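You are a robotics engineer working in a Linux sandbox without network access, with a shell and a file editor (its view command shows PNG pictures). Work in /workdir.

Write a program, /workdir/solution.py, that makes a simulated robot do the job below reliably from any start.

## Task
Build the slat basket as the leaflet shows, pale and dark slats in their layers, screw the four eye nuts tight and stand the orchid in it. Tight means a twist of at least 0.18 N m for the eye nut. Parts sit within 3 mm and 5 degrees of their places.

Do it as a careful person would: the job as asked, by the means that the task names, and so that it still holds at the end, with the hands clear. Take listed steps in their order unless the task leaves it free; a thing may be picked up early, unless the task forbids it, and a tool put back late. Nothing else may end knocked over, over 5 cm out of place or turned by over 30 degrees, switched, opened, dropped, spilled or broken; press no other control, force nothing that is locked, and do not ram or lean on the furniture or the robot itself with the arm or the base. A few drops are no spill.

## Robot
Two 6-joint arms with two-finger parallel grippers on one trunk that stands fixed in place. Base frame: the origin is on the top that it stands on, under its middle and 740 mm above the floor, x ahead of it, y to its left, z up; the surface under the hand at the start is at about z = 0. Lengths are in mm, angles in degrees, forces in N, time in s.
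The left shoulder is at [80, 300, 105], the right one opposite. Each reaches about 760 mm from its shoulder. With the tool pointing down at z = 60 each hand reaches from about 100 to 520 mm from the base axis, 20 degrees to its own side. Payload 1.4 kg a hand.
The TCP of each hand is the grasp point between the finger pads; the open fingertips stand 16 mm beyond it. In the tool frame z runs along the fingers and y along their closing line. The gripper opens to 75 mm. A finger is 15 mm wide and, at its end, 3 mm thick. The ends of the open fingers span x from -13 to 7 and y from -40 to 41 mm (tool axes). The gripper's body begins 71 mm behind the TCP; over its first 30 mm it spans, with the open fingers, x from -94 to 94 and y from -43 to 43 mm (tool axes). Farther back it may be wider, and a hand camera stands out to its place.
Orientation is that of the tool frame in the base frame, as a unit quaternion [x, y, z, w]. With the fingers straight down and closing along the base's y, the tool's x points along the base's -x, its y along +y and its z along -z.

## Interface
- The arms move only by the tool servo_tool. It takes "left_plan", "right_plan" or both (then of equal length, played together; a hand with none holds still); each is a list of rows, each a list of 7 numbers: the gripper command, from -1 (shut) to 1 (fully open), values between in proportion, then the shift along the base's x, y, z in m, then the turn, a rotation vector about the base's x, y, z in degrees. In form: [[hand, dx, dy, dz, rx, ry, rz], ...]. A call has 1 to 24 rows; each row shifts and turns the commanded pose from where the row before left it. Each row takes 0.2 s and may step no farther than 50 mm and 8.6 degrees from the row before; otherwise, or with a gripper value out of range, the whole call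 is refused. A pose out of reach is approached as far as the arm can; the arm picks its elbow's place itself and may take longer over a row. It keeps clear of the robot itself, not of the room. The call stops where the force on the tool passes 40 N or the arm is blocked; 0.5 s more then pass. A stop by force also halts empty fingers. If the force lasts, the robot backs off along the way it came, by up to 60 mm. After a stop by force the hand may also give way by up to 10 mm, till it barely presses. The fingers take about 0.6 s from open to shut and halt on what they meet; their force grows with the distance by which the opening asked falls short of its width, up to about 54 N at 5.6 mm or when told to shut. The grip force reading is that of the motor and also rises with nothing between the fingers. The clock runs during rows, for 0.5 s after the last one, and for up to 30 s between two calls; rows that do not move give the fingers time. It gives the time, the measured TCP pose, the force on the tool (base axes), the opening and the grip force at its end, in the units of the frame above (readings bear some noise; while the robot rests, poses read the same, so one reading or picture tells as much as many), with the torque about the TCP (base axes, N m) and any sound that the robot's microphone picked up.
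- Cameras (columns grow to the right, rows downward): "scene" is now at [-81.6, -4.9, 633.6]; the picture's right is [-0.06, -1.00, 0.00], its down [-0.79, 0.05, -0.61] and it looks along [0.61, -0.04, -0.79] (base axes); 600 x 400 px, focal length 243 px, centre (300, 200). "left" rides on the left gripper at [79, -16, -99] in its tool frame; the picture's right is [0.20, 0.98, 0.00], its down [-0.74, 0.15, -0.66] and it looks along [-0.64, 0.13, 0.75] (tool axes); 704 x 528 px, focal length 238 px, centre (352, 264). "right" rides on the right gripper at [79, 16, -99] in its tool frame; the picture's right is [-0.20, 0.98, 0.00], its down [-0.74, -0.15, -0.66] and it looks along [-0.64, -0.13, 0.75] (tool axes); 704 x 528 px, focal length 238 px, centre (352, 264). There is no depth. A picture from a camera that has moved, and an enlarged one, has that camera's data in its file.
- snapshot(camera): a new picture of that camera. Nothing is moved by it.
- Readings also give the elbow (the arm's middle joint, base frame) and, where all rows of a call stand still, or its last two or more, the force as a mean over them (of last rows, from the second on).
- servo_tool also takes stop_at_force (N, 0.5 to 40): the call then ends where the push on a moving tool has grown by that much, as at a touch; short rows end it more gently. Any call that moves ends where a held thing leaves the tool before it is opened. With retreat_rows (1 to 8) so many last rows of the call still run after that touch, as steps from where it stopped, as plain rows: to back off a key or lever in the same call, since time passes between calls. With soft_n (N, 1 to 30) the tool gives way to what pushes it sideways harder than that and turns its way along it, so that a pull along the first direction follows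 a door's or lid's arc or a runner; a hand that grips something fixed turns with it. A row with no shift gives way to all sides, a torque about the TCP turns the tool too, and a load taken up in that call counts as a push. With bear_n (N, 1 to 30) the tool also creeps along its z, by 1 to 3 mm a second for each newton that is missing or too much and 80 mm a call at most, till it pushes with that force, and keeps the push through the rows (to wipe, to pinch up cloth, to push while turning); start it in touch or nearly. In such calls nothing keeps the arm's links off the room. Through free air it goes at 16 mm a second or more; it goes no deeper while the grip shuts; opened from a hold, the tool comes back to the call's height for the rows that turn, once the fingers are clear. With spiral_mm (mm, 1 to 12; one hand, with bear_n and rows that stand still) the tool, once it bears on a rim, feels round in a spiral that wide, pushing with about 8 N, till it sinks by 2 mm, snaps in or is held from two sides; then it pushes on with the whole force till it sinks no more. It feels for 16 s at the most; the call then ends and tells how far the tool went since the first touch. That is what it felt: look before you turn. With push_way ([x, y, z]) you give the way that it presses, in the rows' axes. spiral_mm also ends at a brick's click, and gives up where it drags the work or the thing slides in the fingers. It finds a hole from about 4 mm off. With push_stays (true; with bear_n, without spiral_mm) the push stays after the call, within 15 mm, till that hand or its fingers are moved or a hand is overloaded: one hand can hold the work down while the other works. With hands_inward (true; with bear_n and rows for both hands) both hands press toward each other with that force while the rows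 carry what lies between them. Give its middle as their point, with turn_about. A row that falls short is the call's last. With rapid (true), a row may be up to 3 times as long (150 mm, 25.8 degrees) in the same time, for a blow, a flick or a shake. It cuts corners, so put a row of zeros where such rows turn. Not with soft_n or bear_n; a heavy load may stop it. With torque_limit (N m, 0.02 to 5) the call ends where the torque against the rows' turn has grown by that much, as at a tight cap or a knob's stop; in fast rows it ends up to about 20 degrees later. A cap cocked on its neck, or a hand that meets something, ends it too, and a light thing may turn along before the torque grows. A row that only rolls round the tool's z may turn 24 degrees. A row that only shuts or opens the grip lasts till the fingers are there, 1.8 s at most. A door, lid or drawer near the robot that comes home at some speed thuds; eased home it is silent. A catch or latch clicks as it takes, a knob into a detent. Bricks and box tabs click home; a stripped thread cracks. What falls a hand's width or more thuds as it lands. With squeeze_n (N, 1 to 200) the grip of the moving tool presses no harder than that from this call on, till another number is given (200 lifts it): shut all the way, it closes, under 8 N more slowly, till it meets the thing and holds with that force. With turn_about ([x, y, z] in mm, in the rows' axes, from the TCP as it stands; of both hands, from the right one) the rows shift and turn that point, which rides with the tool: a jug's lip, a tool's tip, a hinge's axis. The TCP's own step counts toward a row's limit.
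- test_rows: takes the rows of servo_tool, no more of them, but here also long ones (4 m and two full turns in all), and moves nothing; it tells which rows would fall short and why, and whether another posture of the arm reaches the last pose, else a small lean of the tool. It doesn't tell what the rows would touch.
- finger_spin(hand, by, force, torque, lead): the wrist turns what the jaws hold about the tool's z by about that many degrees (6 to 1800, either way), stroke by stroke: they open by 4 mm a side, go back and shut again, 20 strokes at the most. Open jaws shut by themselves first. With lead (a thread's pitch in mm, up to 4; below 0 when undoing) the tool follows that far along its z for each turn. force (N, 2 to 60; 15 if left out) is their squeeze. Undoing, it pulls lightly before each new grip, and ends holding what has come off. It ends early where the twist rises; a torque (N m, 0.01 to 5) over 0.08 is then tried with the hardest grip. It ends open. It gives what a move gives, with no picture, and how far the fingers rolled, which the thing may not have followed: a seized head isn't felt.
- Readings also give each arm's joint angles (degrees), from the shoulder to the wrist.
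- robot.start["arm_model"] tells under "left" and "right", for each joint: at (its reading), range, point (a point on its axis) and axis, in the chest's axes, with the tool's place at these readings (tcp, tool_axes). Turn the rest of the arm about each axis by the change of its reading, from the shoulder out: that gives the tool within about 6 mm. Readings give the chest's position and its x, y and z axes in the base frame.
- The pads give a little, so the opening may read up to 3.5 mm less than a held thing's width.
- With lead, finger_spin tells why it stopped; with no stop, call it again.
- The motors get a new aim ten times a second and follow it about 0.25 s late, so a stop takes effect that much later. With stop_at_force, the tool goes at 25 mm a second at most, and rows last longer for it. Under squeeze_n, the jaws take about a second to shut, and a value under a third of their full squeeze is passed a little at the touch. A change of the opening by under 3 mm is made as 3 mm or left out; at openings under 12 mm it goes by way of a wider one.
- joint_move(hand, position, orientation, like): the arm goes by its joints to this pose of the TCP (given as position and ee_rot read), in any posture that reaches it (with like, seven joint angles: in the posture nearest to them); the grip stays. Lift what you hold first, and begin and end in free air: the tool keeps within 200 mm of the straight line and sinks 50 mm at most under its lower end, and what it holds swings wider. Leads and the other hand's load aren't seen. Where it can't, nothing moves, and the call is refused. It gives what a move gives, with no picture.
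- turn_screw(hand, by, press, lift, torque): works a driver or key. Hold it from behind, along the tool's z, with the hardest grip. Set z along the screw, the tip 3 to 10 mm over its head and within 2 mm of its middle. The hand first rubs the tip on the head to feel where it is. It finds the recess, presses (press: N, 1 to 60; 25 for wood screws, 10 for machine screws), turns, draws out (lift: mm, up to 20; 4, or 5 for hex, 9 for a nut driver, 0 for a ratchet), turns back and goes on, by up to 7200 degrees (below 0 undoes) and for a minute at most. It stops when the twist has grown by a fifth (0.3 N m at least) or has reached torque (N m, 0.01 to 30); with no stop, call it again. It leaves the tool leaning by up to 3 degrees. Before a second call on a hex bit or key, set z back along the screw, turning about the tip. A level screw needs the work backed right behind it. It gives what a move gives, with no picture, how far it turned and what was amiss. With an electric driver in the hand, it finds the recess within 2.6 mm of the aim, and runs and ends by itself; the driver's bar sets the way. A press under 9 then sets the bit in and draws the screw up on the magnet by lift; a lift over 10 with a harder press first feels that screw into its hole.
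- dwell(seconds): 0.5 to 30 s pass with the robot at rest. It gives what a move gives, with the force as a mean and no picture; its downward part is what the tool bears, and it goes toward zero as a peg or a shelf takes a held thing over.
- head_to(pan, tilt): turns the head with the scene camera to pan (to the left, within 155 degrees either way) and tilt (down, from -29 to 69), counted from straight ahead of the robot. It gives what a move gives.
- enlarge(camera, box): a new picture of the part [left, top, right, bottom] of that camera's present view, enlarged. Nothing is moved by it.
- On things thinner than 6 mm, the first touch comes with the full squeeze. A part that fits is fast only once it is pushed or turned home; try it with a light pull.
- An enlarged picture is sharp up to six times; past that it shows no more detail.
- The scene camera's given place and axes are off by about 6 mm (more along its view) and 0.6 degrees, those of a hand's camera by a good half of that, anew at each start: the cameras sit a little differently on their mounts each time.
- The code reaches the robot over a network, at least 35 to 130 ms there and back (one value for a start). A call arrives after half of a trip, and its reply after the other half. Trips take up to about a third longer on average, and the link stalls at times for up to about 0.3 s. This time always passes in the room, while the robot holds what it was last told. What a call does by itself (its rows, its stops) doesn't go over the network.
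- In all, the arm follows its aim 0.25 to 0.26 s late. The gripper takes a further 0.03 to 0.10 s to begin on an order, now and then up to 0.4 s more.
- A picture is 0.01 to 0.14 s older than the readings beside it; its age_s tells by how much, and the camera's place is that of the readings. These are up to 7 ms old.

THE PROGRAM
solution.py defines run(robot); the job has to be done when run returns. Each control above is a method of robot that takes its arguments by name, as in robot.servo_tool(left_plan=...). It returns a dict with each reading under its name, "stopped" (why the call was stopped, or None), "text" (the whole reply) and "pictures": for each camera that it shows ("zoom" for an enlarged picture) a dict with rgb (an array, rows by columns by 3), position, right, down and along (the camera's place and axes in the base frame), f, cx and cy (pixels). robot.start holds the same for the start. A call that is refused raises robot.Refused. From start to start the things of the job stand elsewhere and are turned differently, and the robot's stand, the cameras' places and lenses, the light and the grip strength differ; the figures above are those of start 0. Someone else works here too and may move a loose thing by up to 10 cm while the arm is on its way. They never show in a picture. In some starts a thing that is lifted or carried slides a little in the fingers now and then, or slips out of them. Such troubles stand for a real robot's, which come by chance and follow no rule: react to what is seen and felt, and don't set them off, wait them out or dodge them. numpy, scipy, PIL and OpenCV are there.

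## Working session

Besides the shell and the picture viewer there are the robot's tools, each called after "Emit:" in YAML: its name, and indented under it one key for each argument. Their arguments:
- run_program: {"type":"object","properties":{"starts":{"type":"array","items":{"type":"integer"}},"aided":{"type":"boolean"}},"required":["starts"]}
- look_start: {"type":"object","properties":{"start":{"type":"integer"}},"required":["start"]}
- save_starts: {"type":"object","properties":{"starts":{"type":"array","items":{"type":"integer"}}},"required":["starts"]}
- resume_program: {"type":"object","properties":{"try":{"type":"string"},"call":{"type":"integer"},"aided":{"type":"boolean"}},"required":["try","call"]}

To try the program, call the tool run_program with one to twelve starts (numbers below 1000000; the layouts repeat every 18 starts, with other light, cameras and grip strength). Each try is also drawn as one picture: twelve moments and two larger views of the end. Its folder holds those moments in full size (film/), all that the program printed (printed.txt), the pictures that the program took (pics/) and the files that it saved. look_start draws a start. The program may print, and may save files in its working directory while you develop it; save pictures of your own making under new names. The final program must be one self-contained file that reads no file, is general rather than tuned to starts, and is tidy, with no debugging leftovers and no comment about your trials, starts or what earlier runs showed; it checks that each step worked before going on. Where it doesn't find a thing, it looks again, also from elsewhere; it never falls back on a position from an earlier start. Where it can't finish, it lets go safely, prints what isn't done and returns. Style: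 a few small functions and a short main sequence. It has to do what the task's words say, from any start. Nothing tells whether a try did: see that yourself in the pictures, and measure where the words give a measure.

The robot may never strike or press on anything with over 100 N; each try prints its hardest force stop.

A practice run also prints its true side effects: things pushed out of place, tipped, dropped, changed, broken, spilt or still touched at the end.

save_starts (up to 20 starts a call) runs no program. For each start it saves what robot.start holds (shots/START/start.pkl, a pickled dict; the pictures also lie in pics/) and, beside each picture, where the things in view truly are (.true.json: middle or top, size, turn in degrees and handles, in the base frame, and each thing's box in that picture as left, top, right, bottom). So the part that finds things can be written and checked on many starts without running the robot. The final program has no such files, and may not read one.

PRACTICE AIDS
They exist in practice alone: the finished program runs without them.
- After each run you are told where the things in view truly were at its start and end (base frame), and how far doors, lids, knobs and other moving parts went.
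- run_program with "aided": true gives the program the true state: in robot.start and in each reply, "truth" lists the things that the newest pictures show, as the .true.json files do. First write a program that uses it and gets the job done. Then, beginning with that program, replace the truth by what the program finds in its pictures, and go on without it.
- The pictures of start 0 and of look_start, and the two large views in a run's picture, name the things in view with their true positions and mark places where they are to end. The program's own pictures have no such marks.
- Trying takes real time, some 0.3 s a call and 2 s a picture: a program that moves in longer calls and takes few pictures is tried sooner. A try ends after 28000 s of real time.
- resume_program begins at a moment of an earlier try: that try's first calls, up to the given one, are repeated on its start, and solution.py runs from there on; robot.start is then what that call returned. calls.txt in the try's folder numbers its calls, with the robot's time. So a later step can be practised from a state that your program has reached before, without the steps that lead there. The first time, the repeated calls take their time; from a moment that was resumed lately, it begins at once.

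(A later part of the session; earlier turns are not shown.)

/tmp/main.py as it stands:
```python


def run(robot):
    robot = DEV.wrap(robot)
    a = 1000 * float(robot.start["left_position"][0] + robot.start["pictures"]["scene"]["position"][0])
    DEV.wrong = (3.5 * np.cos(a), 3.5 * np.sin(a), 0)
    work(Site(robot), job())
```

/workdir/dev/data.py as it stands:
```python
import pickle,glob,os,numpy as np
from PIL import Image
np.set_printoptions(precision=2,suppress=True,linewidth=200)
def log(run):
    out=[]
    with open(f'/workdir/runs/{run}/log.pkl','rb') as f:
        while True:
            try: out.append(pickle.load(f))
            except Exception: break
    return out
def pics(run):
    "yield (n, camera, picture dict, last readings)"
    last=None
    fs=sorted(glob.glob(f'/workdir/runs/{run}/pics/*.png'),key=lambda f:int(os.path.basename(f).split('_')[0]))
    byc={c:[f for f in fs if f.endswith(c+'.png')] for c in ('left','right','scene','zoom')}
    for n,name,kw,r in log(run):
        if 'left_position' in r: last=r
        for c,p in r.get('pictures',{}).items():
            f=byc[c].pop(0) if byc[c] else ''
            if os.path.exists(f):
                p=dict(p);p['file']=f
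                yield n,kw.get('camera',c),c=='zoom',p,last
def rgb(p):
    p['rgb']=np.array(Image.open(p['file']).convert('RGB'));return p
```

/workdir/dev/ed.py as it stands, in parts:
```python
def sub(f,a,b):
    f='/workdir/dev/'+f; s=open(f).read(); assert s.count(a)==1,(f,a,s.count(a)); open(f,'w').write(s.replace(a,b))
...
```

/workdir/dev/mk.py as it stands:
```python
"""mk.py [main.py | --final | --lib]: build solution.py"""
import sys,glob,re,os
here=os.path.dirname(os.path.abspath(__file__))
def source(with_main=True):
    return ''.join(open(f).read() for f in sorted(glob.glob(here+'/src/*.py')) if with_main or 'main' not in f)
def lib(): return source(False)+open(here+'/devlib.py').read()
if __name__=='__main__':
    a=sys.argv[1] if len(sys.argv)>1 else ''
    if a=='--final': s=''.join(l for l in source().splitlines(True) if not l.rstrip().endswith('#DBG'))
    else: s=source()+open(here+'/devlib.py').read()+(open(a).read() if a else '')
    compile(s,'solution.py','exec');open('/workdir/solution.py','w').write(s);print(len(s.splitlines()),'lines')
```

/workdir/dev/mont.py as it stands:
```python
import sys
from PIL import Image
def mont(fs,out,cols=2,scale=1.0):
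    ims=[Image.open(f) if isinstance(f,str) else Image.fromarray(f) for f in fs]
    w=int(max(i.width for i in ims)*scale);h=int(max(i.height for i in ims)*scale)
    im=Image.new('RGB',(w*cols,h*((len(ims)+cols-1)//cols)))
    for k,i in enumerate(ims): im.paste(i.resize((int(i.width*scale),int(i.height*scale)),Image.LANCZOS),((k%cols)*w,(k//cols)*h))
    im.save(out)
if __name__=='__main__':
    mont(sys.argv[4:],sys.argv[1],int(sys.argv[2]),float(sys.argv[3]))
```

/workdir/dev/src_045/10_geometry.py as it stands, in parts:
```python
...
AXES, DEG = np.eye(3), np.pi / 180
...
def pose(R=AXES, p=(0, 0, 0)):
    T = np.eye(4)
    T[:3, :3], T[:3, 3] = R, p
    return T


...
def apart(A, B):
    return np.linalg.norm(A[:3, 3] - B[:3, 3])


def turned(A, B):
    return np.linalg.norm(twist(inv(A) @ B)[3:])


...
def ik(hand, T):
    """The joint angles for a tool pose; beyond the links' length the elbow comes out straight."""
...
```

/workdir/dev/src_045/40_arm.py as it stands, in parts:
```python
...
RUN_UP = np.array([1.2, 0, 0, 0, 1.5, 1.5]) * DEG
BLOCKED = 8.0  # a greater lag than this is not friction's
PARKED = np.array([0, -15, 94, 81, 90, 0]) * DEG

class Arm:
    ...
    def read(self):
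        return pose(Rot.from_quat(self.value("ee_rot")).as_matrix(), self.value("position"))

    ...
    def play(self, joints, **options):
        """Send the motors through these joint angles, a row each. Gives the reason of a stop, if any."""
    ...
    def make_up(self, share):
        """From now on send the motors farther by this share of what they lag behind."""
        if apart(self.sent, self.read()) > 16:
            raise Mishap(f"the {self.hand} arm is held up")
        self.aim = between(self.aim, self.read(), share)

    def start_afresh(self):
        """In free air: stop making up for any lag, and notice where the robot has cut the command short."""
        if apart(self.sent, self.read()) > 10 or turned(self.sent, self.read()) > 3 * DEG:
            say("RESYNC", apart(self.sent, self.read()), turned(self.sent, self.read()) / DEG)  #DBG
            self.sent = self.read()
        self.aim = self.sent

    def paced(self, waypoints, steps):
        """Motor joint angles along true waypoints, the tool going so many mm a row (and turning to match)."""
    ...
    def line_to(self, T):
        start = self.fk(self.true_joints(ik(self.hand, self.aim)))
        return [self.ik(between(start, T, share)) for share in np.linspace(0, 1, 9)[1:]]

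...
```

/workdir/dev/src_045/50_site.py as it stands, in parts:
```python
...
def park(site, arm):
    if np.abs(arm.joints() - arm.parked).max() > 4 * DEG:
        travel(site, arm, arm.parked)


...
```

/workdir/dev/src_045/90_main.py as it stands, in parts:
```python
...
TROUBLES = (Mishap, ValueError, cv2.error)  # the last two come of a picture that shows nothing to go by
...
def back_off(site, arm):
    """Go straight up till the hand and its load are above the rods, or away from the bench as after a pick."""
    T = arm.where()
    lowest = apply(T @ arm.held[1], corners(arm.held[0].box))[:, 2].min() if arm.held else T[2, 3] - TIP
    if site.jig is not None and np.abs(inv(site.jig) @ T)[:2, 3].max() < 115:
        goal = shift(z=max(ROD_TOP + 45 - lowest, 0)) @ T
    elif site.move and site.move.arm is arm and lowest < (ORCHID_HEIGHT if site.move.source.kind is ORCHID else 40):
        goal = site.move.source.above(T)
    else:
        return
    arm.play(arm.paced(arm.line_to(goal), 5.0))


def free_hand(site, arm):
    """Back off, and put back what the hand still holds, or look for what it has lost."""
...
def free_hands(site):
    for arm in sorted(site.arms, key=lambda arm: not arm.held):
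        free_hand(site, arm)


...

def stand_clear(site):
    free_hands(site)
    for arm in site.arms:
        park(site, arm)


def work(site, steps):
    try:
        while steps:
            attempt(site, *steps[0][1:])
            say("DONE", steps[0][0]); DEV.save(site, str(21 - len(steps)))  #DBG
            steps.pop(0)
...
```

```bash
cd /workdir/runs; grep -H "out of reach" 03[2-9]*/printed.txt 04*/printed.txt | cut -c1-200; echo; grep -H "out of reach" 03[2-9]*/say.txt 04*/say.txt | cut -c1-260 | head -20; cd /workdir/dev; python3 - <<'E'
import sys; sys.path.insert(0,'/workdir/dev')
from off import *
L=log('047_start2046')
sent=None
for n,name,kw,d in L:
    if name=='start':
        T=pose(Rot.from_quat(d['right_ee_rot']).as_matrix(), d['right_position']); sent=T
    if name=='servo_tool' and 'right_plan' in kw:
        for k,row in enumerate(kw['right_plan']):
            sent=pose(Rot.from_rotvec(np.array(row[4:])*DEG).as_matrix()@sent[:3,:3], sent[:3,3]+1000*np.array(row[1:4]))
            if n>=1176 and k<4: print(n,k,ik('right',sent)/DEG)
        T=pose(Rot.from_quat(d['right_ee_rot']).as_matrix(), d['right_position'])
        if n>=1170: print(n,'end', ik('right',sent)/DEG, ik('right',T)/DEG, d['right_joint angles'])
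        if d['stopped'] or 'out of reach' in d['text']: sent=T; print('stop',n)
E
```

```text
036_start51/printed.txt:Trouble: the left arm was stopped: its way is out of reach
036_start52/printed.txt:Trouble: the right arm was stopped: its way is out of reach
036_start66/printed.txt:Trouble: the left arm was stopped: its way is out of reach
036_start66/printed.txt:Trouble: the left arm was stopped: its way is out of reach
036_start66/printed.txt:Trouble: the left arm was stopped: its way is out of reach
036_start67/printed.txt:Trouble: the left arm was stopped: its way is out of reach
037_start56/printed.txt:Trouble: the right arm was stopped: its way is out of reach
037_start56/printed.txt:Trouble: the right arm was stopped: its way is out of reach
037_start56/printed.txt:Trouble: the right arm was stopped: its way is out of reach
037_start56/printed.txt:Trouble: the right arm was stopped: its way is out of reach
037_start56/printed.txt:Trouble: the right arm was stopped: its way is out of reach
037_start56/printed.txt:Trouble: the right arm was stopped: its way is out of reach
037_start56/printed.txt:Trouble: the right arm was stopped: its way is out of reach
037_start57/printed.txt:Trouble: the right arm was stopped: its way is out of reach
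037_start59/printed.txt:Trouble: the right arm was stopped: its way is out of reach
037_start59/printed.txt:Trouble: the right arm was stopped: its way is out of reach
037_start59/printed.txt:Trouble: the right arm was stopped: its way is out of reach
037_start59/printed.txt:Trouble: the right arm was stopped: its way is out of reach
037_start59/printed.txt:Trouble: the right arm was stopped: its way is out of reach
037_start59/printed.txt:Trouble: the left arm was stopped: its way is out of reach
037_start71/printed.txt:Trouble: the right arm was stopped: its way is out of reach
037_start71/printed.txt:Trouble: the right arm was stopped: its way is out of reach
037_start71/printed.txt:Trouble: the right arm was stopped: its way is out of reach
037_start71/printed.txt:Trouble: the right arm was stopped: its way is out of reach
037_start71/printed.txt:Trouble: the right arm was stopped: its way is out of reach
037_start71/printed.txt:Gave up, as the right arm was stopped: its way is out of reach. Not done: screw on eye nut 2; screw on eye nut 3; screw on eye nut 4; stand the orchid in the basket
038_start101/printed.txt:Trouble: the right arm was stopped: its way is out of reach
038_start101/printed.txt:Trouble: the right arm was stopped: its way is out of reach
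038_start101/printed.txt:Trouble: the right arm was stopped: its way is out of reach
038_start101/printed.txt:Trouble: the right arm was stopped: its way is out of reach
038_start101/printed.txt:Trouble: the right arm was stopped: its way is out of reach
038_start101/printed.txt:Trouble: the right arm was stopped: its way is out of reach
038_start101/printed.txt:Trouble: the right arm was stopped: its way is out of reach
040_start1008/printed.txt:Trouble: the right arm was stopped: its way is out of reach
040_start1008/printed.txt:Trouble: the right arm was stopped: its way is out of reach
043_start2000/printed.txt:Trouble: the right arm was stopped: its way is out of reach
043_start2000/printed.txt:Trouble: the right arm was stopped: its way is out of reach
043_start2000/printed.txt:Trouble: the right arm was stopped: its way is out of reach
043_start2010/printed.txt:Trouble: the left arm was stopped: its way is out of reach
047_start2046/printed.txt:The arms are not parked, as the right arm was stopped: its way is out of reach

035_start40/say.txt:    raise Mishap(f"the {kind.name}'s place is out of reach" if sources else f"no {kind.name} was found")
036_start50/say.txt:    raise Mishap(f"the {kind.name}'s place is out of reach" if sources else f"no {kind.name} was found")
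036_start50/say.txt:    raise Mishap(f"the {kind.name}'s place is out of reach" if sources else f"no {kind.name} was found")
036_start50/say.txt:    raise Mishap(f"the {kind.name}'s place is out of reach" if sources else f"no {kind.name} was found")
036_start50/say.txt:    raise Mishap(f"the {kind.name}'s place is out of reach" if sources else f"no {kind.name} was found")
036_start50/say.txt:    raise Mishap(f"the {kind.name}'s place is out of reach" if sources else f"no {kind.name} was found")
036_start51/say.txt:[428 959s 1849r] stop left ["left hand out of reach, approached as far as the arm can: row 3 (row 3: the arm would meet the robot's body; short by 4.0 mm and 0.0 degrees)"]
036_start51/say.txt:[428 959s 1849r] TROUBLE the left arm was stopped: its way is out of reach Traceback (most recent call last):
036_start51/say.txt:<run_path>.Mishap: the left arm was stopped: its way is out of reach
036_start52/say.txt:[334 654s 1120r] stop right ['right hand out of reach, approached as far as the arm can: row 2 (row 2: joint 4 at its end (1 is at the shoulder); short by 5.0 mm and 1.0 degrees)']
036_start52/say.txt:[334 654s 1120r] TROUBLE the right arm was stopped: its way is out of reach Traceback (most recent call last):
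036_start52/say.txt:<run_path>.Mishap: the right arm was stopped: its way is out of reach
036_start52/say.txt:[335 654s 1120r] stop right ['right hand out of reach, approached as far as the arm can: row 1 (row 1: joint 4 at its end (1 is at the shoulder); short by 4.0 mm and 0.0 degrees)']
036_start62/say.txt:[1101 2692s 3738r] stop right ['right hand out of reach, approached as far as the arm can: row 10 (row 10: joint 4 at its end (1 is at the shoulder); short by 3.0 mm and 0.0 degrees)']
036_start62/say.txt:[1104 2734s 3798r] stop right ['right hand out of reach, approached as far as the arm can: row 8 (row 8: joint 4 at its end (1 is at the shoulder); short by 4.0 mm and 0.0 degrees)']
036_start66/say.txt:[362 776s 1380r] stop left ["left hand out of reach, approached as far as the arm can: row 10 (row 10: the arm would meet the robot's body; short by 15.0 mm and 2.0 degrees)"]
036_start66/say.txt:[362 776s 1380r] TROUBLE the left arm was stopped: its way is out of reach Traceback (most recent call last):
036_start66/say.txt:<run_path>.Mishap: the left arm was stopped: its way is out of reach
036_start66/say.txt:[421 926s 1781r] stop left ["left hand out of reach, approached as far as the arm can: row 10 (row 10: the arm would meet the robot's body; short by 16.0 mm and 2.0 degrees)"]
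036_start66/say.txt:[421 926s 1781r] TROUBLE the left arm was stopped: its way is out of reach Traceback (most recent call last):
stop 620
stop 768
stop 931
stop 1103
1170 end [ 22.5    6.75 103.24  46.48  62.38 -40.27] [ 22.75   7.05 103.11  47.23  62.93 -40.65] [22.7, 7.1, 0.0, 103.1, 47.2, 62.9, -40.6]
1171 end [ 22.5    6.75 103.24  46.48  62.38 -40.27] [ 22.66   7.08 103.11  46.73  62.6  -40.53] [22.7, 7.1, 0.0, 103.1, 46.7, 62.6, -40.6]
1172 end [ 16.35   2.45  91.06  65.95  59.91 -46.64] [ 16.63   2.85  91.42  65.68  60.28 -46.78] [16.7, 2.9, 0.0, 91.3, 65.7, 60.3, -46.7]
1173 end [ 40.62   2.43  66.15  86.87  92.14 -52.5 ] [ 40.46   1.87  67.03  86.15  91.87 -52.78] [40.5, 1.9, 0.0, 66.9, 86.2, 91.9, -52.7]
1174 end [ 40.62   2.43  66.15  86.87  92.14 -52.5 ] [ 40.5    1.87  66.89  86.29  91.88 -52.74] [40.5, 1.9, 0.0, 66.8, 86.3, 91.9, -52.7]
1176 0 [ 40.28   2.72  64.91  87.51  91.61 -52.44]
1176 1 [ 39.93   3.02  63.68  88.12  91.08 -52.39]
1176 2 [ 39.59   3.35  62.38  88.79  90.54 -52.33]
1176 end [ 39.59   3.35  62.38  88.79  90.54 -52.33] [ 39.71   2.73  63.82  87.9   90.47 -52.72] [39.7, 2.7, 0.0, 64.0, 87.8, 90.5, -52.7]
1177 0 [ 35.05   3.55  60.47  89.8   89.08 -49.97]
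1177 1 [ 30.86   2.64  62.04  89.68  89.04 -47.39]
1177 2 [ 26.68   1.74  63.57  89.49  89.01 -44.8 ]
1177 3 [ 22.5    0.84  65.11  89.13  88.97 -42.21]
1177 end [-50.66 -14.63  91.13  84.03  88.68   3.75] [ 39.7    2.74  63.84  87.9   90.48 -52.65] [39.7, 2.7, 0.0, 64.0, 87.8, 90.6, -52.7]
stop 1177
```

```bash
cd /workdir/runs; grep -n "RESYNC\|stop " 047_start2046/say.txt | cut -c1-200 | tail; grep -c RESYNC 047*/say.txt; cat ../dev/src/82_nuts.py
```

```text
362:[620 1203s 1242r] stop right stopped in row 6 (right hand): the torque grew by the amount asked; the commanded pose is now the measured one
427:[768 1531s 1588r] stop right stopped in row 8 (right hand): the torque grew by the amount asked; the commanded pose is now the measured one
509:[931 1918s 1969r] stop right stopped in row 5 (right hand): the torque grew by the amount asked; the commanded pose is now the measured one
596:[1103 2329s 2305r] stop right stopped in row 9 (right hand): the torque grew by the amount asked; the commanded pose is now the measured one
619:[1126 2371s 2327r] RESYNC 10.25 1.65
659:[1177 2485s 2378r] stop right ['right hand out of reach, approached as far as the arm can: row 1 (row 1: joint 4 at its end (1 is at the shoulder); short by 21.0 mm and 6.0 degrees)']
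047_start2034/say.txt:2
047_start2036/say.txt:0
047_start2037/say.txt:1
047_start2038/say.txt:1
047_start2039/say.txt:0
047_start2041/say.txt:0
047_start2046/say.txt:1
047_start2047/say.txt:0
047_start2048/say.txt:0
047_start2049/say.txt:0
047_start2050/say.txt:0
047_start2051/say.txt:0


# ---------------------------------------------------------------- the eye nuts

STROKE, PITCH, WIDE = 90.0, 1.0, 42.0  # degrees a stroke, mm a turn, and the opening that swings clear of the ring
RESISTS, TIGHT = 0.12, 0.32  # N m beyond the reading of a free nut
AMPLY_TIGHT = 0.45  # for a grip on the ring's faces; its edges slip before that
FEELING = np.r_[np.zeros((1, 3)), circle(1.8, 0, 6), np.zeros((1, 3)), circle(3.4, 0, 10), circle(1.8, 0, 5),
                circle(5, 0, 14)]  # where a nut is tried, one after the other, beside the rod's sighted place


class RodTop(Spot):
    """A nut's place on top of a rod, about which the hand has to swing to and fro."""

    def __init__(self, T):
        super().__init__(UPRIGHT_NUT, shift(*T[:3, 3]) @ UPRIGHT_NUT.rest)

    def ways(self, site, arm, grip):
        for aside in (0, -10, 10, -20, 20):
            turn = level(0, 0, 0, (azimuth_of(arm, self.pose[:3, 3]) + aside + STROKE / 2) * DEG)
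            end = self.pose @ turn @ grip.tool
            swing = [self.pose @ turn @ level(0, 0, -10, -angle * DEG) @ grip.tool for angle in range(0, 101, 20)]
            cost = abs(aside) / 30 + strain(min(arm.leeway(arm.ik(T)) for T in (*swing, shift(z=20) @ end)), 14, 2)
            if cost < np.inf:
                cost += strain(min(self.clearance(site, arm, T, WIDE) for T in swing), 12, 3)
                yield Way(cost, turn, shift(z=20) @ end, end)


def feel_onto(site, arm, rod, turn):
    """Touch the rod's tip with the held nut here and there, till it sinks over the tip. Gives the nut's pose then.

    The first touch is wide of the hole. Where the nut slides out between the fingers, later ones end higher."""
    def touch(aside):
        over = shift(*apply(sight_basket(site, arm), rod) + aside) @ UPRIGHT_NUT.rest @ turn @ inv(seat)
        arm.arrive(shift(z=6) @ over, 0.6, foot, 5)
        arm.straight(shift(z=-10) @ over, 1.5)
        arm.follow([arm.ik(over @ seat @ level(0, 0, -11, angle * DEG) @ inv(seat)) for angle in (4, -4, 0)], 10)
        say("  touch", aside, apply(arm.where(), foot) - apply(over, foot), arm.value("contact_force"))  #DBG
        return apply(arm.where(), foot)[0, 2]

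    seat = arm.held[1]
    foot = apply(seat, [[0, 0, NUT_FOOT]])
    on_tip = touch(apply(turn, [0, 5.5, 0]))
    for aside in FEELING:
        arm.straight(shift(z=14) @ arm.where(), 4.0)
        height = touch(apply(turn, aside))
        if 2.6 < on_tip - height < 5.2:
            measure_held(arm)
            return shift(*(arm.where() @ arm.held[1])[:3, 3]) @ turn
        on_tip = max(on_tip, height)
    raise Mishap("an eye nut would not go onto its rod")


class Wrench:
    """A hand that turns a nut clockwise by strokes. angle is the hand's within a stroke, total the nut's."""

    def __init__(self, arm, grip, start):
        self.arm, self.grip, self.start = arm, grip, start
        self.angle = self.total = 0.0
        self.quarters, self.idle, self.seated = 0, [], False

    def tool(self, angle, press=0.0):
        return self.start @ level(0, 0, -PITCH * self.total / 360 - press, -angle * DEG) @ self.grip.tool

    def swing(self, angle, press=0.0, **options):
        angles = np.linspace(self.angle, angle, int(abs(angle - self.angle) / 7.5) + 2)[1:]
        self.angle = angle
        joints = [self.arm.motor_joints(self.arm.ik(self.tool(each, press))) for each in angles]
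        return self.arm.play(joints + joints[-1:], **options)

    def reached(self):
        """The angle that the hand has really got to."""
        return -heading(inv(self.start) @ self.arm.where() @ inv(self.grip.tool)) / DEG

    def twist(self):
        return self.arm.value("ft_torque")[2] - np.median(self.idle or [0.07])

    def tighten(self):
        """Go on by small steps to the stroke's end, or till the nut is tight. Tells whether it is."""
        on_edges, twists = self.quarters % 2, [0.0, 0.0, 0.0]
        while np.mean(twists[-3:]) < (TIGHT if on_edges else AMPLY_TIGHT) and self.angle < STROKE + 8:
            self.swing(self.angle + 5)
            twists.append(self.twist())
            say("   step", self.angle, self.reached(), self.twist(), self.arm.value("contact_force"), self.arm.value("ft_torque"), float(self.arm.value("width")), self.arm.reply.get("sound"))  #DBG
            if on_edges and self.arm.value("width") < 25.8 and max(twists) > 2 * RESISTS:
                return True
        return np.mean(twists[-3:]) >= TIGHT

    def stroke(self):
        """Turn the nut as far as the hand goes, at first pressing it into the thread. Tells whether it is tight."""
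        begin, stop = self.angle, self.swing(STROKE, 4.0 * (self.quarters == 0), torque_limit=2 * RESISTS)
        say("  stroke", self.quarters, begin, self.reached(), self.arm.where()[:3, 3] - self.tool(self.reached())[:3, 3], self.arm.value("contact_force"), self.arm.value("ft_torque"), float(self.arm.value("width")), bool(stop))  #DBG
        self.seated = bool(stop) or self.twist() > RESISTS
        if stop:
            self.angle = self.reached()
        if not self.seated:
            self.idle.append(self.arm.value("ft_torque")[2])
        tight = self.seated and self.tighten()
        self.angle = self.reached()
        self.total += self.angle - begin
        return tight

    def regrip(self):
        """Let go, swing a quarter turn back and take hold again, by turns on the ring's edges and on its faces.

        A nut that resists has lagged behind the fingers."""
        self.arm.set_jaws(WIDE, rows=1)
        self.swing(self.angle - STROKE - 5 * self.seated)
        self.arm.make_up(0.4)
        self.quarters += 1
        if abs(self.arm.set_jaws(0.0, rows=1) - (5.4, 27.0)[self.quarters % 2]) > 3:
            raise Mishap("the hand lost its hold on an eye nut")

    def nut(self):
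        return self.tool(self.angle) @ inv(self.grip.tool) @ level(0, 0, 0, self.quarters * np.pi / 2)


def fit_nut(site, rod):
    move = fetch(site, UPRIGHT_NUT, [RodTop(site.jig @ shift(*rod))])
    arm = move.arm
    carry(site, move)
    if (move.grip.tool @ arm.held[1])[2, 3] < -6:
        raise Mishap("an eye nut has slid out too far to be turned")
    wrench = Wrench(arm, move.grip, feel_onto(site, arm, rod, move.give.turn))
    arm.held = None
    while not wrench.stroke():
        if wrench.quarters > 40:
            raise Mishap("an eye nut does not come tight")
        wrench.regrip()
    say(" tight", wrench.total, wrench.twist())  #DBG
    site.built.append((UPRIGHT_NUT, inv(site.jig) @ wrench.nut()))
    arm.aim = arm.read()
    let_go(arm, WIDE, shift(z=35) @ wrench.tool(wrench.angle))
```

```bash
cd /workdir/runs; grep -H RESYNC 03[2-9]*/say.txt 04*/say.txt | sed 's/.say.txt:/ /' | awk '{print $1,$2,$(NF-1),$NF}' | column -c 200
```

```text
bash: column: command not found
```

```bash
cd /workdir/runs; grep -H RESYNC 03[2-9]*/say.txt 04*/say.txt | sed 's/.say.txt:/ /' | awk '{print $1,$2,$(NF-1),$NF}' | paste - - - 
```

```text
036_start53 [861 10.92 1.39	036_start67 [344 11.21 1.32	037_start56 [437 10.24 1.34
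037_start57 [1635 29.77 4.63	037_start57 [1640 33.94 4.67	037_start68 [1151 11.5 1.04
037_start68 [1471 35.45 6.24	037_start68 [1501 33.72 5.75	037_start68 [1521 10.68 0.38
037_start71 [807 10.08 1.14	037_start71 [839 10.3 1.3	037_start84 [1799 12.6 1.43
038_start102 [1171 10.85 1.48	038_start89 [1143 10.39 1.2	038_start89 [1185 27.21 6.8
038_start89 [1189 22.34 5.66	039_start110 [552 10.9 0.37	039_start110 [563 16.23 0.95
039_start112 [1132 12.5 2.29	039_start112 [1140 11.89 1.45	039_start115 [976 13.4 0.38
039_start115 [979 11.61 1.14	039_start125 [1128 10.62 1.23	043_start2000 [1525 12.82 1.6
043_start2005 [51 10.22 2.44	043_start2005 [57 10.94 2.6	043_start2010 [1121 11.69 1.61
043_start2010 [1128 10.77 1.51	045_start2020 [1162 10.17 1.71	045_start2020 [1241 10.57 1.38
045_start2026 [818 10.17 1.18	045_start2026 [842 10.09 0.81	047_start2034 [1309 11.66 1.53
047_start2034 [1315 10.59 1.5	047_start2037 [1055 10.03 0.89	047_start2038 [1194 10.31 1.42
047_start2046 [1126 10.25 1.65		
```

```bash
cd /workdir/dev; cp -r src src_047; cat > /tmp/e.py <<'E'
from ed import *
f='src/40_arm.py'
sub(f,'''BLOCKED = 8.0  # a greater lag than this is not friction's
''','''BLOCKED, MOST_LAG = 8.0, 16.0  # friction and load keep the tool no farther than this from its aim and its command
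''')
sub(f,'''        if apart(self.sent, self.read()) > 16:
''','''        if apart(self.sent, self.read()) > MOST_LAG:
''')
sub(f,'''        if apart(self.sent, self.read()) > 10 or turned(self.sent, self.read()) > 3 * DEG:
''','''        if apart(self.sent, self.read()) > MOST_LAG or turned(self.sent, self.read()) > 3.5 * DEG:
''')
f='src/90_main.py'
sub(f,'''    else:
        return
    arm.play(arm.paced(arm.line_to(goal), 5.0))
''','''    else:
        goal = T
    if apart(goal, T) > 1:
        arm.play(arm.paced(arm.line_to(goal), 5.0))
''')
sub(f,'''def stand_clear(site):
    free_hands(site)
    for arm in site.arms:
        park(site, arm)
''','''def stand_clear(site):
    for _ in range(3):
        try:
            free_hands(site)
            for arm in site.arms:
                park(site, arm)
            return
        except (*TROUBLES, site.robot.Refused) as mishap:
            trouble = mishap
    print(f"The arms are not parked, as {trouble}")
''')
sub(f,'''    try:
        stand_clear(site)
    except (*TROUBLES, site.robot.Refused) as mishap:
        print(f"The arms are not parked, as {mishap}")
''','''    stand_clear(site)
''')
E
PYTHONPATH=. python3 /tmp/e.py; cat src/70_handling.py; cat src/80_basket.py
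```

```text
# ---------------------------------------------------------------- grips and where to use them

FLAT_SLAT, SLAT_ON_ITS_SIDE = 17.2, 13.5  # widths as the jaws read them


class Grip:
    """A way to hold a thing: the tool's pose in the thing's frame, the jaws' openings and what speaks against it.

    The tool may come off that pose by a skew; the thing then squares up as the jaws shut.
    askew is the pose, off the one it settles in, in which the thing is let go."""

    def __init__(self, tool, opening, width, cost, skew=pose(), askew=pose()):
        self.tool, self.opening, self.width, self.cost, self.skew, self.askew = tool, opening, width, cost, skew, askew


def pinching(point, yaw, tilt):
    """The tool's pose with the fingertips' lowest edge at this point."""
    R = pointing(yaw, tilt)
    return pose(R, point - R @ [FINGER[0, 2 if tilt > 0 else 1], 0, TIP])


def slat_grips():
    """Across the slat. For more reach the hand comes leaning, or turned so that the slat swings round on the bench."""
    bites = (-3.5, 36, 0), (-3.5, 28, 0.7), (2.5, 28, 3.5)  # the fingertips' height, the opening and the added cost
    for along, tilt in grid((0, -20, 20, -40, 40, -58, 58, -72, 76), (0, 8, 14, 20, 26, 32, 40)):
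        cost = (along / 40) ** 2 + abs(tilt - 20) / 15
        for lean, (height, opening, more) in itertools.product((0, -7, 7, -14, 14), bites):
            yield Grip(pinching((along, 0, height), 0, tilt), opening, FLAT_SLAT, cost + more + abs(lean) / 4,
                       pose(rx(lean * DEG), (0, 0, abs(lean) * DEG * opening / 2)))
        for swing in (-20, 20, -35, 35) * int(tilt >= 20 and abs(along) < 60):
            yield Grip(pinching((along, 0, -3.5), 0, tilt), 36 + abs(swing) / 2, FLAT_SLAT, cost + 1 + abs(swing) / 20,
                       level(along, 0, 0, swing * DEG) @ shift(-along))


def tipping_grips():
    """By the upper half of a slat that lies on its side. It is let go on an edge, rolled so far that it falls flat."""
    for along, tilt, side in grid((0, -20, 20, -40, 40, -58, 58), (0, 8, 14, 20, 26, 32), (1, -1)):
        askew = shift(0, -side * SLAT[4], 3 - SLAT[5]) @ pose(rx(-side * 55 * DEG)) @ shift(0, -side * SLAT[5], SLAT[5])
        yield Grip(pinching((along, 0, 2), 0, tilt), 24, SLAT_ON_ITS_SIDE, (along / 40) ** 2 + tilt / 20, askew=askew)


def toward_foot(kind, point, tilt):
    """The tool's two poses on a lying thing when it is tilted toward the thing's foot. Tilting back stands that up."""
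    return [inv(kind.rest) @ shift(*point) @ pinching((0, 0, 0), 90 - 90 * way, way * tilt) for way in (1, -1)]


def flat_nut_grips():
    """Across the ring. The nut is let go nearly upright, on the rim of its foot."""
    for tilt, back, (opening, cost) in itertools.product((45, 40), (45, 40), ((46, 0), (38, 1))):
        for tool in toward_foot(FLAT_NUT, (1, 0, 1), tilt):
            side, left_over = np.sign(tool[1, 2]), (102 - tilt - back) * DEG
            rim = shift(0, side * COLLAR, NUT_FOOT)
            askew = rim @ pose(rx(-side * left_over)) @ inv(rim)
            yield Grip(tool, opening, 27.0, cost + (90 - tilt - back) / 4, askew=askew)


def righting_grips(kind, point, opening, width):
    return [Grip(tool, opening, width, abs(tilt - 37) / 8)
            for tilt in (32, 37, 42) for tool in toward_foot(kind, point, tilt)]


def lying_grips(kind, holds):
    """Grips that leave a lying thing as it lies. A hold is the fingertips' point, a yaw, a lean, a width and a cost."""
    for (point, yaw, lean, width, cost), half, tilt, (room, more) in itertools.product(
            holds, (0, 180), (10, 18, 25, 32, 40, 46), ((19, 0), (10, 1))):
        frame = level(*point, (yaw + half) * DEG) @ shift(z=6) @ pose(rx(lean * DEG)) @ shift(z=abs(lean) / 8 - 6)
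        tool = inv(kind.rest) @ frame @ pinching((tilt / 8 - 5, 0, 0), 0, tilt)
        yield Grip(tool, width + room, width, cost + more + tilt / 40)


def upright_nut_grips():
    """By the faces of the ring; a quarter turn on, the same grip takes the ring by its edges."""
    for tilt in (20, 24, 28, 32, 35):
        yield Grip(pinching((-2, 0, -6), 0, tilt), 22, 5.4, abs(tilt - 26) / 8)


def pot_grips(yaws, tilts):
    """With the fingers' ends on the pot's rim. A steep hand brushes the leaves, and only a flat one can cross them."""
    for yaw, tilt in grid(yaws, tilts):
        tool = pose(pointing(yaw, tilt), (0, 0, POT_HEIGHT - 3)) @ shift(1, 0, -7)
        yield Grip(tool, OPEN, 50.5, max((tilt - 35) / 15, (35 - tilt) / 6) + min((yaw / 28) ** 2, 2))


def cheapest_first(*grips):
    return sorted(itertools.chain(*grips), key=lambda grip: grip.cost)


BY_RING = [((0, 0, 1), yaw, 0, 27.0 + abs(yaw) / 30, abs(yaw) / 30) for yaw in (0, -15, 15, -30, 30)]
BY_RING_FACES = [((-2, 0, 7), 0, 0, 5.4, 0)]
BY_COLLAR = [((20, 0, 3), yaw, lean, 18.0, 1 + abs(yaw) / 15 + abs(lean) / 15)
             for yaw in (0, -12, 12) for lean in (0, -10, 10, -20, 20)]
BY_ENDS = [((6, 0, 1), 90 + yaw, 0, 39.5, 2.5 + abs(yaw) / 15) for yaw in (0, -15, 15)]
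BY_POT = [((-35, 0, 12 + abs(lean) / 5), 0, lean, 46.5, abs(lean) / 15) for lean in (0, -12, 12, -22, 22)]
GRIPS = {**dict.fromkeys(SLATS.values(), cheapest_first(slat_grips())),
         FLAT_NUT: cheapest_first(flat_nut_grips()),
         EDGEWISE_NUT: cheapest_first(righting_grips(EDGEWISE_NUT, (-2, 0, 6), 28, 5.4)),
         UPRIGHT_NUT: cheapest_first(upright_nut_grips()),
         ORCHID: cheapest_first(pot_grips(range(-36, 37, 9), (22, 26, 30, 35, 42, 50))),
         FALLEN_ORCHID: cheapest_first(righting_grips(FALLEN_ORCHID, (-66, 0, 13), 68, 50.5))}
RELAY_GRIPS = {**GRIPS,  # for a move from one spot of the bench to another
               FLAT_NUT: cheapest_first(lying_grips(FLAT_NUT, BY_RING + BY_COLLAR + BY_ENDS)),
               EDGEWISE_NUT: cheapest_first(lying_grips(EDGEWISE_NUT, BY_RING_FACES + BY_COLLAR + BY_ENDS)),
               ORCHID: cheapest_first(GRIPS[ORCHID], pot_grips(range(-90, 90, 10), [57])),
               FALLEN_ORCHID: cheapest_first(lying_grips(FALLEN_ORCHID, BY_POT))}


def strain(slack, ample, least):
    """A cost that grows as a margin shrinks from ample to the least that will do."""
    return np.inf if slack < least else 3 * max((ample - slack) / (ample - least), 0) ** 2


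class Way:
    """How the hand comes to a spot: the thing's turn there, and the tool's poses at the way's top and at its end."""

    def __init__(self, cost=np.inf, turn=None, top=None, end=None):
        self.cost, self.turn, self.top, self.end = cost, turn, top, end


class Spot:
    """Where a thing lies or is to go. The hand comes in from rise above; the thing may be let go drop above it."""

    def __init__(self, kind, T, thing=None, rise=None, slant=None, drop=0, cost=0.0):
        self.kind, self.pose, self.thing, self.drop, self.cost = kind, T, thing, drop, cost
        self.rise = rise or (40.0 if kind.tone in SLATS else 60.0)
        self.slant = (6.0 if kind.name == ORCHID.name else 0.6) if slant is None else slant
        self.known, self.solids = {}, {}

    def above(self, T):
        """The top of the way in that ends at the tool pose T."""
        return shift(*self.rise * unit(AXES[2] - self.slant * T[:3, 2])) @ T

    def clearance(self, site, arm, T, opening, load=None):
        if arm not in self.solids:
            self.solids[arm] = site.obstacles(arm, self.thing, parked=True)
        return site.gaps(arm, arm.ik(T), opening, self.solids[arm], load).min()

    def ways(self, site, arm, grip):
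        swung = (self.kind, inv(grip.tool)) if self.thing and heading(grip.skew) else None
        for turn in (pose(), level(0, 0, 0, np.pi)):
            T = self.pose @ turn @ (grip.skew if self.thing else grip.askew) @ grip.tool
            q, top = arm.ik(T), self.above(T)
            cost = self.cost + strain(min(arm.leeway(q), arm.leeway(arm.ik(top))), 14, 2) + 0.1 * q[5] ** 2
            for drop in range(0, self.drop + 1, 5) if cost < np.inf else ():
                end = shift(z=drop) @ T
                gap = self.clearance(site, arm, end, grip.opening, swung)
                if gap > 1.5:
                    gap = min(gap, self.clearance(site, arm, between(end, top, 0.5), grip.opening),
                              self.clearance(site, arm, top, OPEN if self.thing else grip.opening) - 3)
                    yield Way(cost + drop / 10 + strain(gap, 8, 1.5), turn, top, end)

    def way(self, site, arm, grip):
        """The best way in with this grip."""
        if (arm, grip) not in self.known:
            ways = list(self.ways(site, arm, grip))
            for way, (other, q) in itertools.product(ways, site.shunned):
                way.cost += (other is arm) * 2 * np.exp(-np.sum((arm.ik(way.end) - q) ** 2) / (25 * DEG) ** 2)
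            self.known[arm, grip] = min(ways, key=lambda way: way.cost, default=Way())
        return self.known[arm, grip]


class Move:
    """A thing's passage in one grip from a source to a target, and the hand's ways to these."""

    def __init__(self, site, arm, grip, source, target):
        self.arm, self.grip, self.source, self.target = arm, grip, source, target
        self.take, self.give = source.way(site, arm, grip), target.way(site, arm, grip)
        self.cost = grip.cost + self.take.cost + self.give.cost


def best_move(site, grips, sources, targets, limit):
    """The cheapest way under this limit to take a thing from one of the sources to one of the targets, if any."""
    best = None
    for grip, arm, source, target in itertools.product(grips, site.arms, sources, targets):
        cost = grip.cost
        if cost >= limit:
            break
        for spot in (source, target) if len(sources) < len(targets) else (target, source):
            near = cost + spot.cost < limit and np.linalg.norm(spot.pose[:2, 3] - arm.foot[:2]) < 720
            cost += spot.way(site, arm, grip).cost if near else np.inf
        if cost < limit:
            best, limit = Move(site, arm, grip, source, target), cost - 0.3
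    return best


def free_spots(site, kind, yaws):
    """Clear places on the bench for a thing, those first that the builder reaches best."""
    arm, solids, spots = site.builder, site.obstacles(site.builder, parked=True), []
    for azimuth, radius, yaw in grid(range(-90, 91, 8), range(220, 441, 30), yaws):
        T = level(*arm.foot[:2], 0, azimuth * DEG) @ level(radius, 0, 0, yaw * DEG) @ kind.rest
        skin = apply(T, kind.skin[::len(kind.skin) // 60 + 1])
        gap = min(distances(solids, balls(skin, 0)).min(), site.room_at(skin).min() - 40)
        if gap > 14 and skin[:, 0].min() > 70 and site.on_bench(skin):
            cost = abs(radius - 320) / 100 + abs(yaw) / 60 + abs(azimuth) / 100 + strain(gap, 35, 14) / 2
            spots.append(Spot(kind, T, cost=cost))
    return sorted(spots, key=lambda spot: spot.cost)


def spot_of(thing, cost=0.0):
    return Spot(thing.kind, thing.pose, thing, cost=cost)


def onward(spot):
    """A free spot as it will be with its thing on it."""
    return spot_of(Thing(spot.kind, spot.pose))


def handy(site, thing, limit, **changes):
    """Whether a thing could be gripped at a cost under the limit if the site were changed like this."""
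    site, spot = copy.copy(site), spot_of(thing)
    vars(site).update(changes)
    return any(spot.way(site, arm, grip).cost < limit - grip.cost
               for grip in RELAY_GRIPS[thing.kind] if grip.cost < limit for arm in site.arms)


def move_away(site, thing, suits, limit):
    """A move of a thing to a free spot where it suits."""
    spots = (spot for spot in free_spots(site, thing.kind, range(-180, 180, 30)) if suits(onward(spot).thing))
    return best_move(site, RELAY_GRIPS[thing.kind], [spot_of(thing)], list(itertools.islice(spots, 200)), limit)


def unblock(site, things):
    """A move that takes away what keeps the hands off one of these things, or hides the bench round it."""
    for thing, other in itertools.product(things, site.things):
        rest, near = [t for t in site.things if t is not other], 0 < apart(other.pose, thing.pose) < 260
        if near and (other.kind is ORCHID or handy(site, thing, 8, things=rest)):
            move = move_away(site, other, lambda moved: apart(moved.pose, thing.pose) > 260, 14)
            if move:
                return move
    return None


def relay(site, kind, sources, targets, limit):
    """A move to a spot from where a target can be reached under the limit, or else to a handier spot."""
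    best, others = None, []
    for yaw in (0, -30, 30, -60, 60, -100, 100, -140, 140, 180):
        spots = free_spots(site, kind, [yaw])
        for radius in (1, 40, 60, 80, 100):
            move = best_move(site, RELAY_GRIPS[kind], sources, spots, best.cost - 0.3 if best else 14)
            if not move or best_move(site, GRIPS[kind], [onward(move.target)], targets, limit):
                best = move or best
                break
            others.append(move)
            spots = [spot for spot in spots if apart(spot.pose, move.target.pose) > radius]
    return best or best_move(site, GRIPS[kind], sources, targets, 16) or min(others, key=lambda m: m.cost, default=None)


def ideal_cost(site, kind, targets):
    """The cost of a move to the best target from a spot where the thing lies perfectly."""
    ideal = np.inf
    for grip, arm, target in itertools.product(GRIPS[kind], site.arms, targets[:8]):
        if grip.cost < ideal:
            ideal = min(ideal, grip.cost + target.way(site, arm, grip).cost)
    if ideal == np.inf:
        raise Mishap(f"the {kind.name}'s place is out of reach")
    return ideal


def standing_spots(site, lying, kind, targets):
    """Free spots where a lying thing can be stood up, and from where it can well be taken to one of the targets."""
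    limit = ideal_cost(site, kind, targets) + 1.5
    spots = (spot for spot in free_spots(site, kind, (-15, 15, -40, 40))
             if any(spot.way(site, arm, grip).cost < 8 for arm in site.arms[::-1] for grip in GRIPS[lying])
             and best_move(site, GRIPS[kind], [onward(spot)], targets, limit))
    return list(itertools.islice(spots, 40))


def tip_over(site, thing):
    """A move that lays a slat flat which lies on its side."""
    spots = [Spot(spot.kind, spot.pose, slant=6.0) for spot in free_spots(site, thing.kind, (60, 90, 120))]
    return best_move(site, cheapest_first(tipping_grips()), [spot_of(thing)], spots, 14)


def plan(site, wanted, targets):
    """The next move toward bringing a thing of this kind to a target. One that lies the wrong way is stood up first."""
    things = [thing for thing in site.things if thing.kind.name == wanted.name]
    things.sort(key=lambda t: t.failures - 2 * (t.kind is wanted) + apart(t.pose, shift(*site.builder.foot)) / 1000)
    for thing in things:
        if thing.on_its_side and (move := tip_over(site, thing)):
            return move
    for kind in dict.fromkeys(thing.kind for thing in things):
        goals = targets if kind is wanted else standing_spots(site, kind, wanted, targets)
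        sources = [spot_of(t, k / 10 + t.failures) for k, t in enumerate(t for t in things if t.kind is kind)]
        ideal = ideal_cost(site, kind, goals)
        move = best_move(site, GRIPS[kind], sources, goals, ideal + 3) or relay(site, kind, sources, goals, ideal + 2.7)
        if move:
            return move
    move = unblock(site, things)
    if not move:
        raise Mishap(f"no {wanted.name} can be gripped" if things else f"no {wanted.name} was found")
    return move


# ---------------------------------------------------------------- picking up and putting down

def refresh(site, view, centre):
    """Bring the list of loose things up to date from a close view. Gives the known things that it showed well."""
    found, shown = merged(site.sightings(view, KINDS, centre, 170)), []
    say("  seen", [(DEV.name(t.kind), t.pose[:2, 3].round().tolist(), round(float(t.score), 2)) for t in found])  #DBG
    for old in site.things:
        for new in [t for t in found if t.kind.name == old.kind.name and t.clashes(old)][:1]:
            found.remove(new)
            if new.score > min(old.score, WELL_SEEN) or old.is_gone(view):
                old.kind, old.pose, old.score = new.kind, new.pose, max(new.score, old.score)
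                shown.append(old)
    site.list_things(found + [thing for thing in site.things if thing in shown or not thing.is_gone(view)])
    return shown


def confirm(site, move):
    """Look at the thing from just above. Gives the move for what was seen, if it still holds.

    A thing that has shown poorly from several sides is taken to be where it was seen best."""
    arm, thing, site.move = move.arm, move.source.thing, move
    park(site, site.other(arm))
    if arm.opening < OPEN:
        arm.set_jaws(OPEN)
    travel(site, arm, arm.ik(move.take.top))
    view = arm.look()
    shown = thing in refresh(site, view, thing.pose[:2, 3])
    if thing in site.things and thing.kind is move.source.kind and (shown or thing.failures >= 1):
        thing.pose = thing.kind.closely(view, thing.pose) if shown else thing.pose
        say(" confirm", shown, thing.score, thing.pose[:3, 3] - move.source.pose[:3, 3], thing.pose[2, 3])  #DBG
        move, here = Move(site, arm, move.grip, spot_of(thing), move.target), arm.where()
        if move.cost < np.inf and apart(move.take.top, here) < 25 and turned(move.take.top, here) < 25 * DEG:
            return move
    thing.failures += 0.5
    site.shun(arm, site.move.take)
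    return None


def measure_held(arm):
    """Find how the held thing sits in the hand."""
    kind, seat = arm.held
    T = arm.where()
    fit = kind.in_hand(arm.look(apply(T @ seat, corners(kind.box)), 25), T @ seat)
    say(" held", round(fit.share, 2), fit.count, twist(inv(T @ seat) @ fit.pose) / [1, 1, 1, DEG, DEG, DEG])  #DBG
    if fit.share > 0.5:
        arm.held = kind, inv(T) @ fit.pose


def seat_in_hand(tool, T, off):
    """A thing's pose in a hand that has shut this far off the pose T; along their closing line the jaws centre it."""
    return shift(*-off @ T[:3, :3] * [1, 0, 1]) @ inv(tool)


def pick_up(site, move):
    """Take the thing and lift it. Tells whether it is in the hand."""
    arm, grip, thing, top, T = move.arm, move.grip, move.source.thing, move.take.top, move.take.end
    arm.set_jaws(grip.opening)
    arm.arrive(between(top, T, 0.55), 1.5, tries=3)
    off = arm.settle(T, 4.0)
    width = arm.set_jaws(0.0) if np.linalg.norm(off) < 4 else 0.0
    say(" pick", arm.hand, off, width)  #DBG
    if abs(width - grip.width) > 2.2:
        thing.failures, thing.score = thing.failures + 1, POORLY_SEEN
        thing.on_its_side = thing.kind.tone in SLATS and abs(width - SLAT_ON_ITS_SIDE) < 1.5
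        site.shun(arm, move.take)
        arm.set_jaws(grip.opening)
        arm.straight(top, 6.0)
        return False
    site.things.remove(thing)
    site.move, arm.held, arm.held_width = move, (thing.kind, seat_in_hand(grip.tool, T, off)), width
    arm.follow([arm.ik(shift(z=8) @ T), arm.ik(top)], [3, 7])
    if thing.kind in AS_BUILT and not thing.on_its_side:
        measure_held(arm)
    return True


def carry(site, move):
    """Take the held thing to the top of its way in, and see whether it has slid in the fingers."""
    travel(site, move.arm, move.arm.ik(move.give.top))
    measure_held(move.arm)


def let_go(arm, opening, away):
    arm.held = None
    arm.set_jaws(opening)
    arm.straight(away, 7.0)


def put_down(site, move, spot, way):
    """Set the held thing down on a spot of the bench."""
    arm = move.arm
    T = way.end @ inv(move.grip.tool) @ inv(arm.held[1])
    travel(site, arm, arm.ik(way.top))
    arm.arrive(between(way.top, T, 0.6), 1.5, tries=2)
    if np.linalg.norm(arm.settle(T, 3.0)) > BLOCKED and spot is not move.source:
        raise Mishap(f"something lies where the {spot.kind.name} was to be put")
    site.things.append(Thing(spot.kind, spot.pose, WELL_SEEN))
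    let_go(arm, move.grip.opening, way.top)


def shift_aside(site, move):
    """Carry out a move to a spot of the bench, if the thing is where it was and can be gripped."""
    move = confirm(site, move)
    if move and pick_up(site, move):
        put_down(site, move, move.target, move.give)


def fetch(site, kind, targets):
    """Get a thing of this kind into a hand, in a grip that suits one of the targets; gives that move."""
    for _ in range(14):
        move = plan(site, kind, targets)
        say("move", DEV.name(move.source.kind), move.arm.hand, move.cost, move.source.pose[:2, 3], move.target.pose[:3, 3], twist(move.grip.tool)[[0, 2]], np.arccos(-move.take.end[2, 2]) / DEG, move.grip.width, move.target in targets)  #DBG
        if move.target not in targets:
            shift_aside(site, move)
        elif (move := confirm(site, move)) and pick_up(site, move):
            return move
    raise Mishap(f"no {kind.name} could be fetched")


# ---------------------------------------------------------------- the slats

LAYERS = (PALE, PALE, DARK, DARK, PALE, PALE, DARK)
SEARCH = np.r_[np.zeros((2, 2)), grid((2.2, -2.2), [0]), grid([0], (2, -2)), grid((2.2, -2.2), (2, -2)),
               circle(4.5, 0, 8)[:, :2]]  # where a slat is tried, one after the other, beside its sighted place


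def slat_places():
    """The slats' kinds and poses in the jig's frame, from the bottom up."""
    for layer, tone in enumerate(LAYERS):
        middle = level(0, 0, FLOOR_TOP + PITCH_OF_LAYERS * (layer - 0.5), layer % 2 * np.pi / 2)
        for side in (-1, 1):
            yield SLATS[tone], middle @ shift(y=side * ROD_PLACE)


FINISHED = [*slat_places(), *((UPRIGHT_NUT, shift(*rod) @ level(0, 0, 17, a)) for rod in RODS for a in (0, np.pi / 2))]


def make_room(site):
    """Move out what the basket is going to wall in, as far as it can be gripped by now."""
    def stays_free(thing):
        return handy(site, thing, 3.5, built=FINISHED, things=[])

    for thing in [t for t in site.things if apart(t.pose, site.jig) < 280 and t.failures < 4 and not t.stays_free]:
        thing.stays_free = stays_free(thing)
        if thing in site.things and not thing.stays_free:
            move = move_away(site, thing, stays_free, 7 + len(site.built))
            say("walled in", thing.kind.name, thing.pose[:2, 3], move and (move.arm.hand, move.cost, move.target.pose[:2, 3], move.grip.width))  #DBG
            if move:
                shift_aside(site, move)


def sight_basket(site, arm):
    """Where the basket stands for this arm in its present posture; it has some play in the jig."""
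    view = arm.look()
    site.hide_robot(view, arm)
    if arm.held:
        view.hide(apply(arm.where() @ arm.held[1], arm.held[0].skin), 3)
    upright, leaning = (Fit(view, site.jig, site.jig_edges, spread(4, turns), (14, 10, 6, 4, 3, 2))
                        for turns in ([0.25, 0.25, 0.6], 1.5))
    jig = leaning if leaning.share > upright.share + 0.1 else upright
    basket = Fit(view, jig.pose, site.basket_edges, spread([1.5, 1.5, 0.3], [0.1, 0.1, 0.6]), (4, 3, 2))
    say(" sight", jig.share, jig.count, twist(inv(site.jig) @ jig.pose) / [1, 1, 1, DEG, DEG, DEG], basket.share, basket.count, twist(inv(jig.pose) @ basket.pose) / [1, 1, 1, DEG, DEG, DEG])  #DBG
    if max(jig.share, basket.share) < 0.2:
        raise Mishap("the basket does not show in its place")
    return site.jig if jig.share < 0.5 else jig.pose if basket.share < 0.5 else basket.pose


def thread_slat(site, arm, place):
    """Bring the held slat's holes onto the rods. Gives the tool's pose for the slat in its place."""
    def tool(height):
        return sighted @ shift(z=height + SLAT[5] - place[2, 3]) @ inv(seat)

    seat, sighted = arm.held[1], sight_basket(site, arm) @ place
    arm.arrive(tool(ROD_TOP + 6), 2.0, apply(seat, HOLES), 2)
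    for aside in SEARCH:
        seat, sighted = arm.held[1], sight_basket(site, arm) @ place @ shift(*aside)
        arm.arrive(tool(ROD_TOP + 5), 1.0, apply(seat, HOLES), 5)
        arm.straight(tool(ROD_TOP - 14), 1.5)
        lag = arm.where()[2, 3] - tool(ROD_TOP - 14)[2, 3]
        say(" probe", aside, lag, arm.value("contact_force"), (apply(arm.where() @ seat, HOLES) - apply(tool(ROD_TOP - 14) @ seat, HOLES)).ravel())  #DBG
        measure_held(arm)
        if lag < 5 and turned(seat, arm.held[1]) < 4 * DEG:
            return tool(place[2, 3] - SLAT[5])
        arm.straight(tool(ROD_TOP + 9), 4.0)
        measure_held(arm)
    raise Mishap("a slat would not go onto the rods")


def lay_slat(site, kind, place):
    make_room(site)
    spot = Spot(kind, site.jig @ place, rise=ROD_TOP + SLAT[5] + 16 - place[2, 3], slant=0, drop=30)
    move = fetch(site, kind, [spot])
    arm, way = move.arm, move.give
    drop = way.end[2, 3] - (spot.pose @ way.turn @ move.grip.tool)[2, 3]
    carry(site, move)
    seated = shift(z=drop) @ thread_slat(site, arm, place @ way.turn)
    if seated[2, 3] < arm.where()[2, 3]:
        arm.straight(seated, 5.0, stop_at_force=20)
    say(" down", drop, arm.where()[:3, 3] - seated[:3, 3], arm.value("contact_force"))  #DBG
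    if arm.where()[2, 3] > seated[2, 3] + 9:
        raise Mishap("a slat stuck on its way down the rods")
    site.built.append((kind, place))
    let_go(arm, move.grip.opening, shift(z=way.top[2, 3] - seated[2, 3]) @ seated)
```

```bash
cd /workdir/dev; python3 mk.py --final; python3 /tmp/lint.py; cd ..; wc -l solution.py; awk 'length>120' solution.py | wc -l; grep -n "DEV\|say(\|DBG\|open(\|pickle\|truth" solution.py; sed -n 1,40p solution.py; python3 -c "
import runpy; d=runpy.run_path('solution.py'); print(d['run'])"; cp solution.py dev/cand_048.py
```

```text
2302 lines
unused arg closely view
undefined set()
2302 solution.py
0
"""Builds the slat basket, screws its eye nuts tight and stands the orchid in it.

Lengths are in mm. Poses are 4 x 4 matrices, in the base frame unless told otherwise.
"""
import copy
import itertools

import cv2
import numpy as np
from scipy.spatial.transform import Rotation as Rot


class Mishap(Exception):
    """A step that did not work."""


# ---------------------------------------------------------------- geometry

AXES, DEG = np.eye(3), np.pi / 180


def rx(a):
    c, s = np.cos(a), np.sin(a)
    return np.array([[1, 0, 0], [0, c, -s], [0, s, c]])


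def ry(a):
    c, s = np.cos(a), np.sin(a)
    return np.array([[c, 0, s], [0, 1, 0], [-s, 0, c]])


def rz(a):
    c, s = np.cos(a), np.sin(a)
    return np.array([[c, -s, 0], [s, c, 0], [0, 0, 1]])


def pose(R=AXES, p=(0, 0, 0)):
    T = np.eye(4)
    T[:3, :3], T[:3, 3] = R, p
    return T
<function run at 0x7f42977bb1a0>
```

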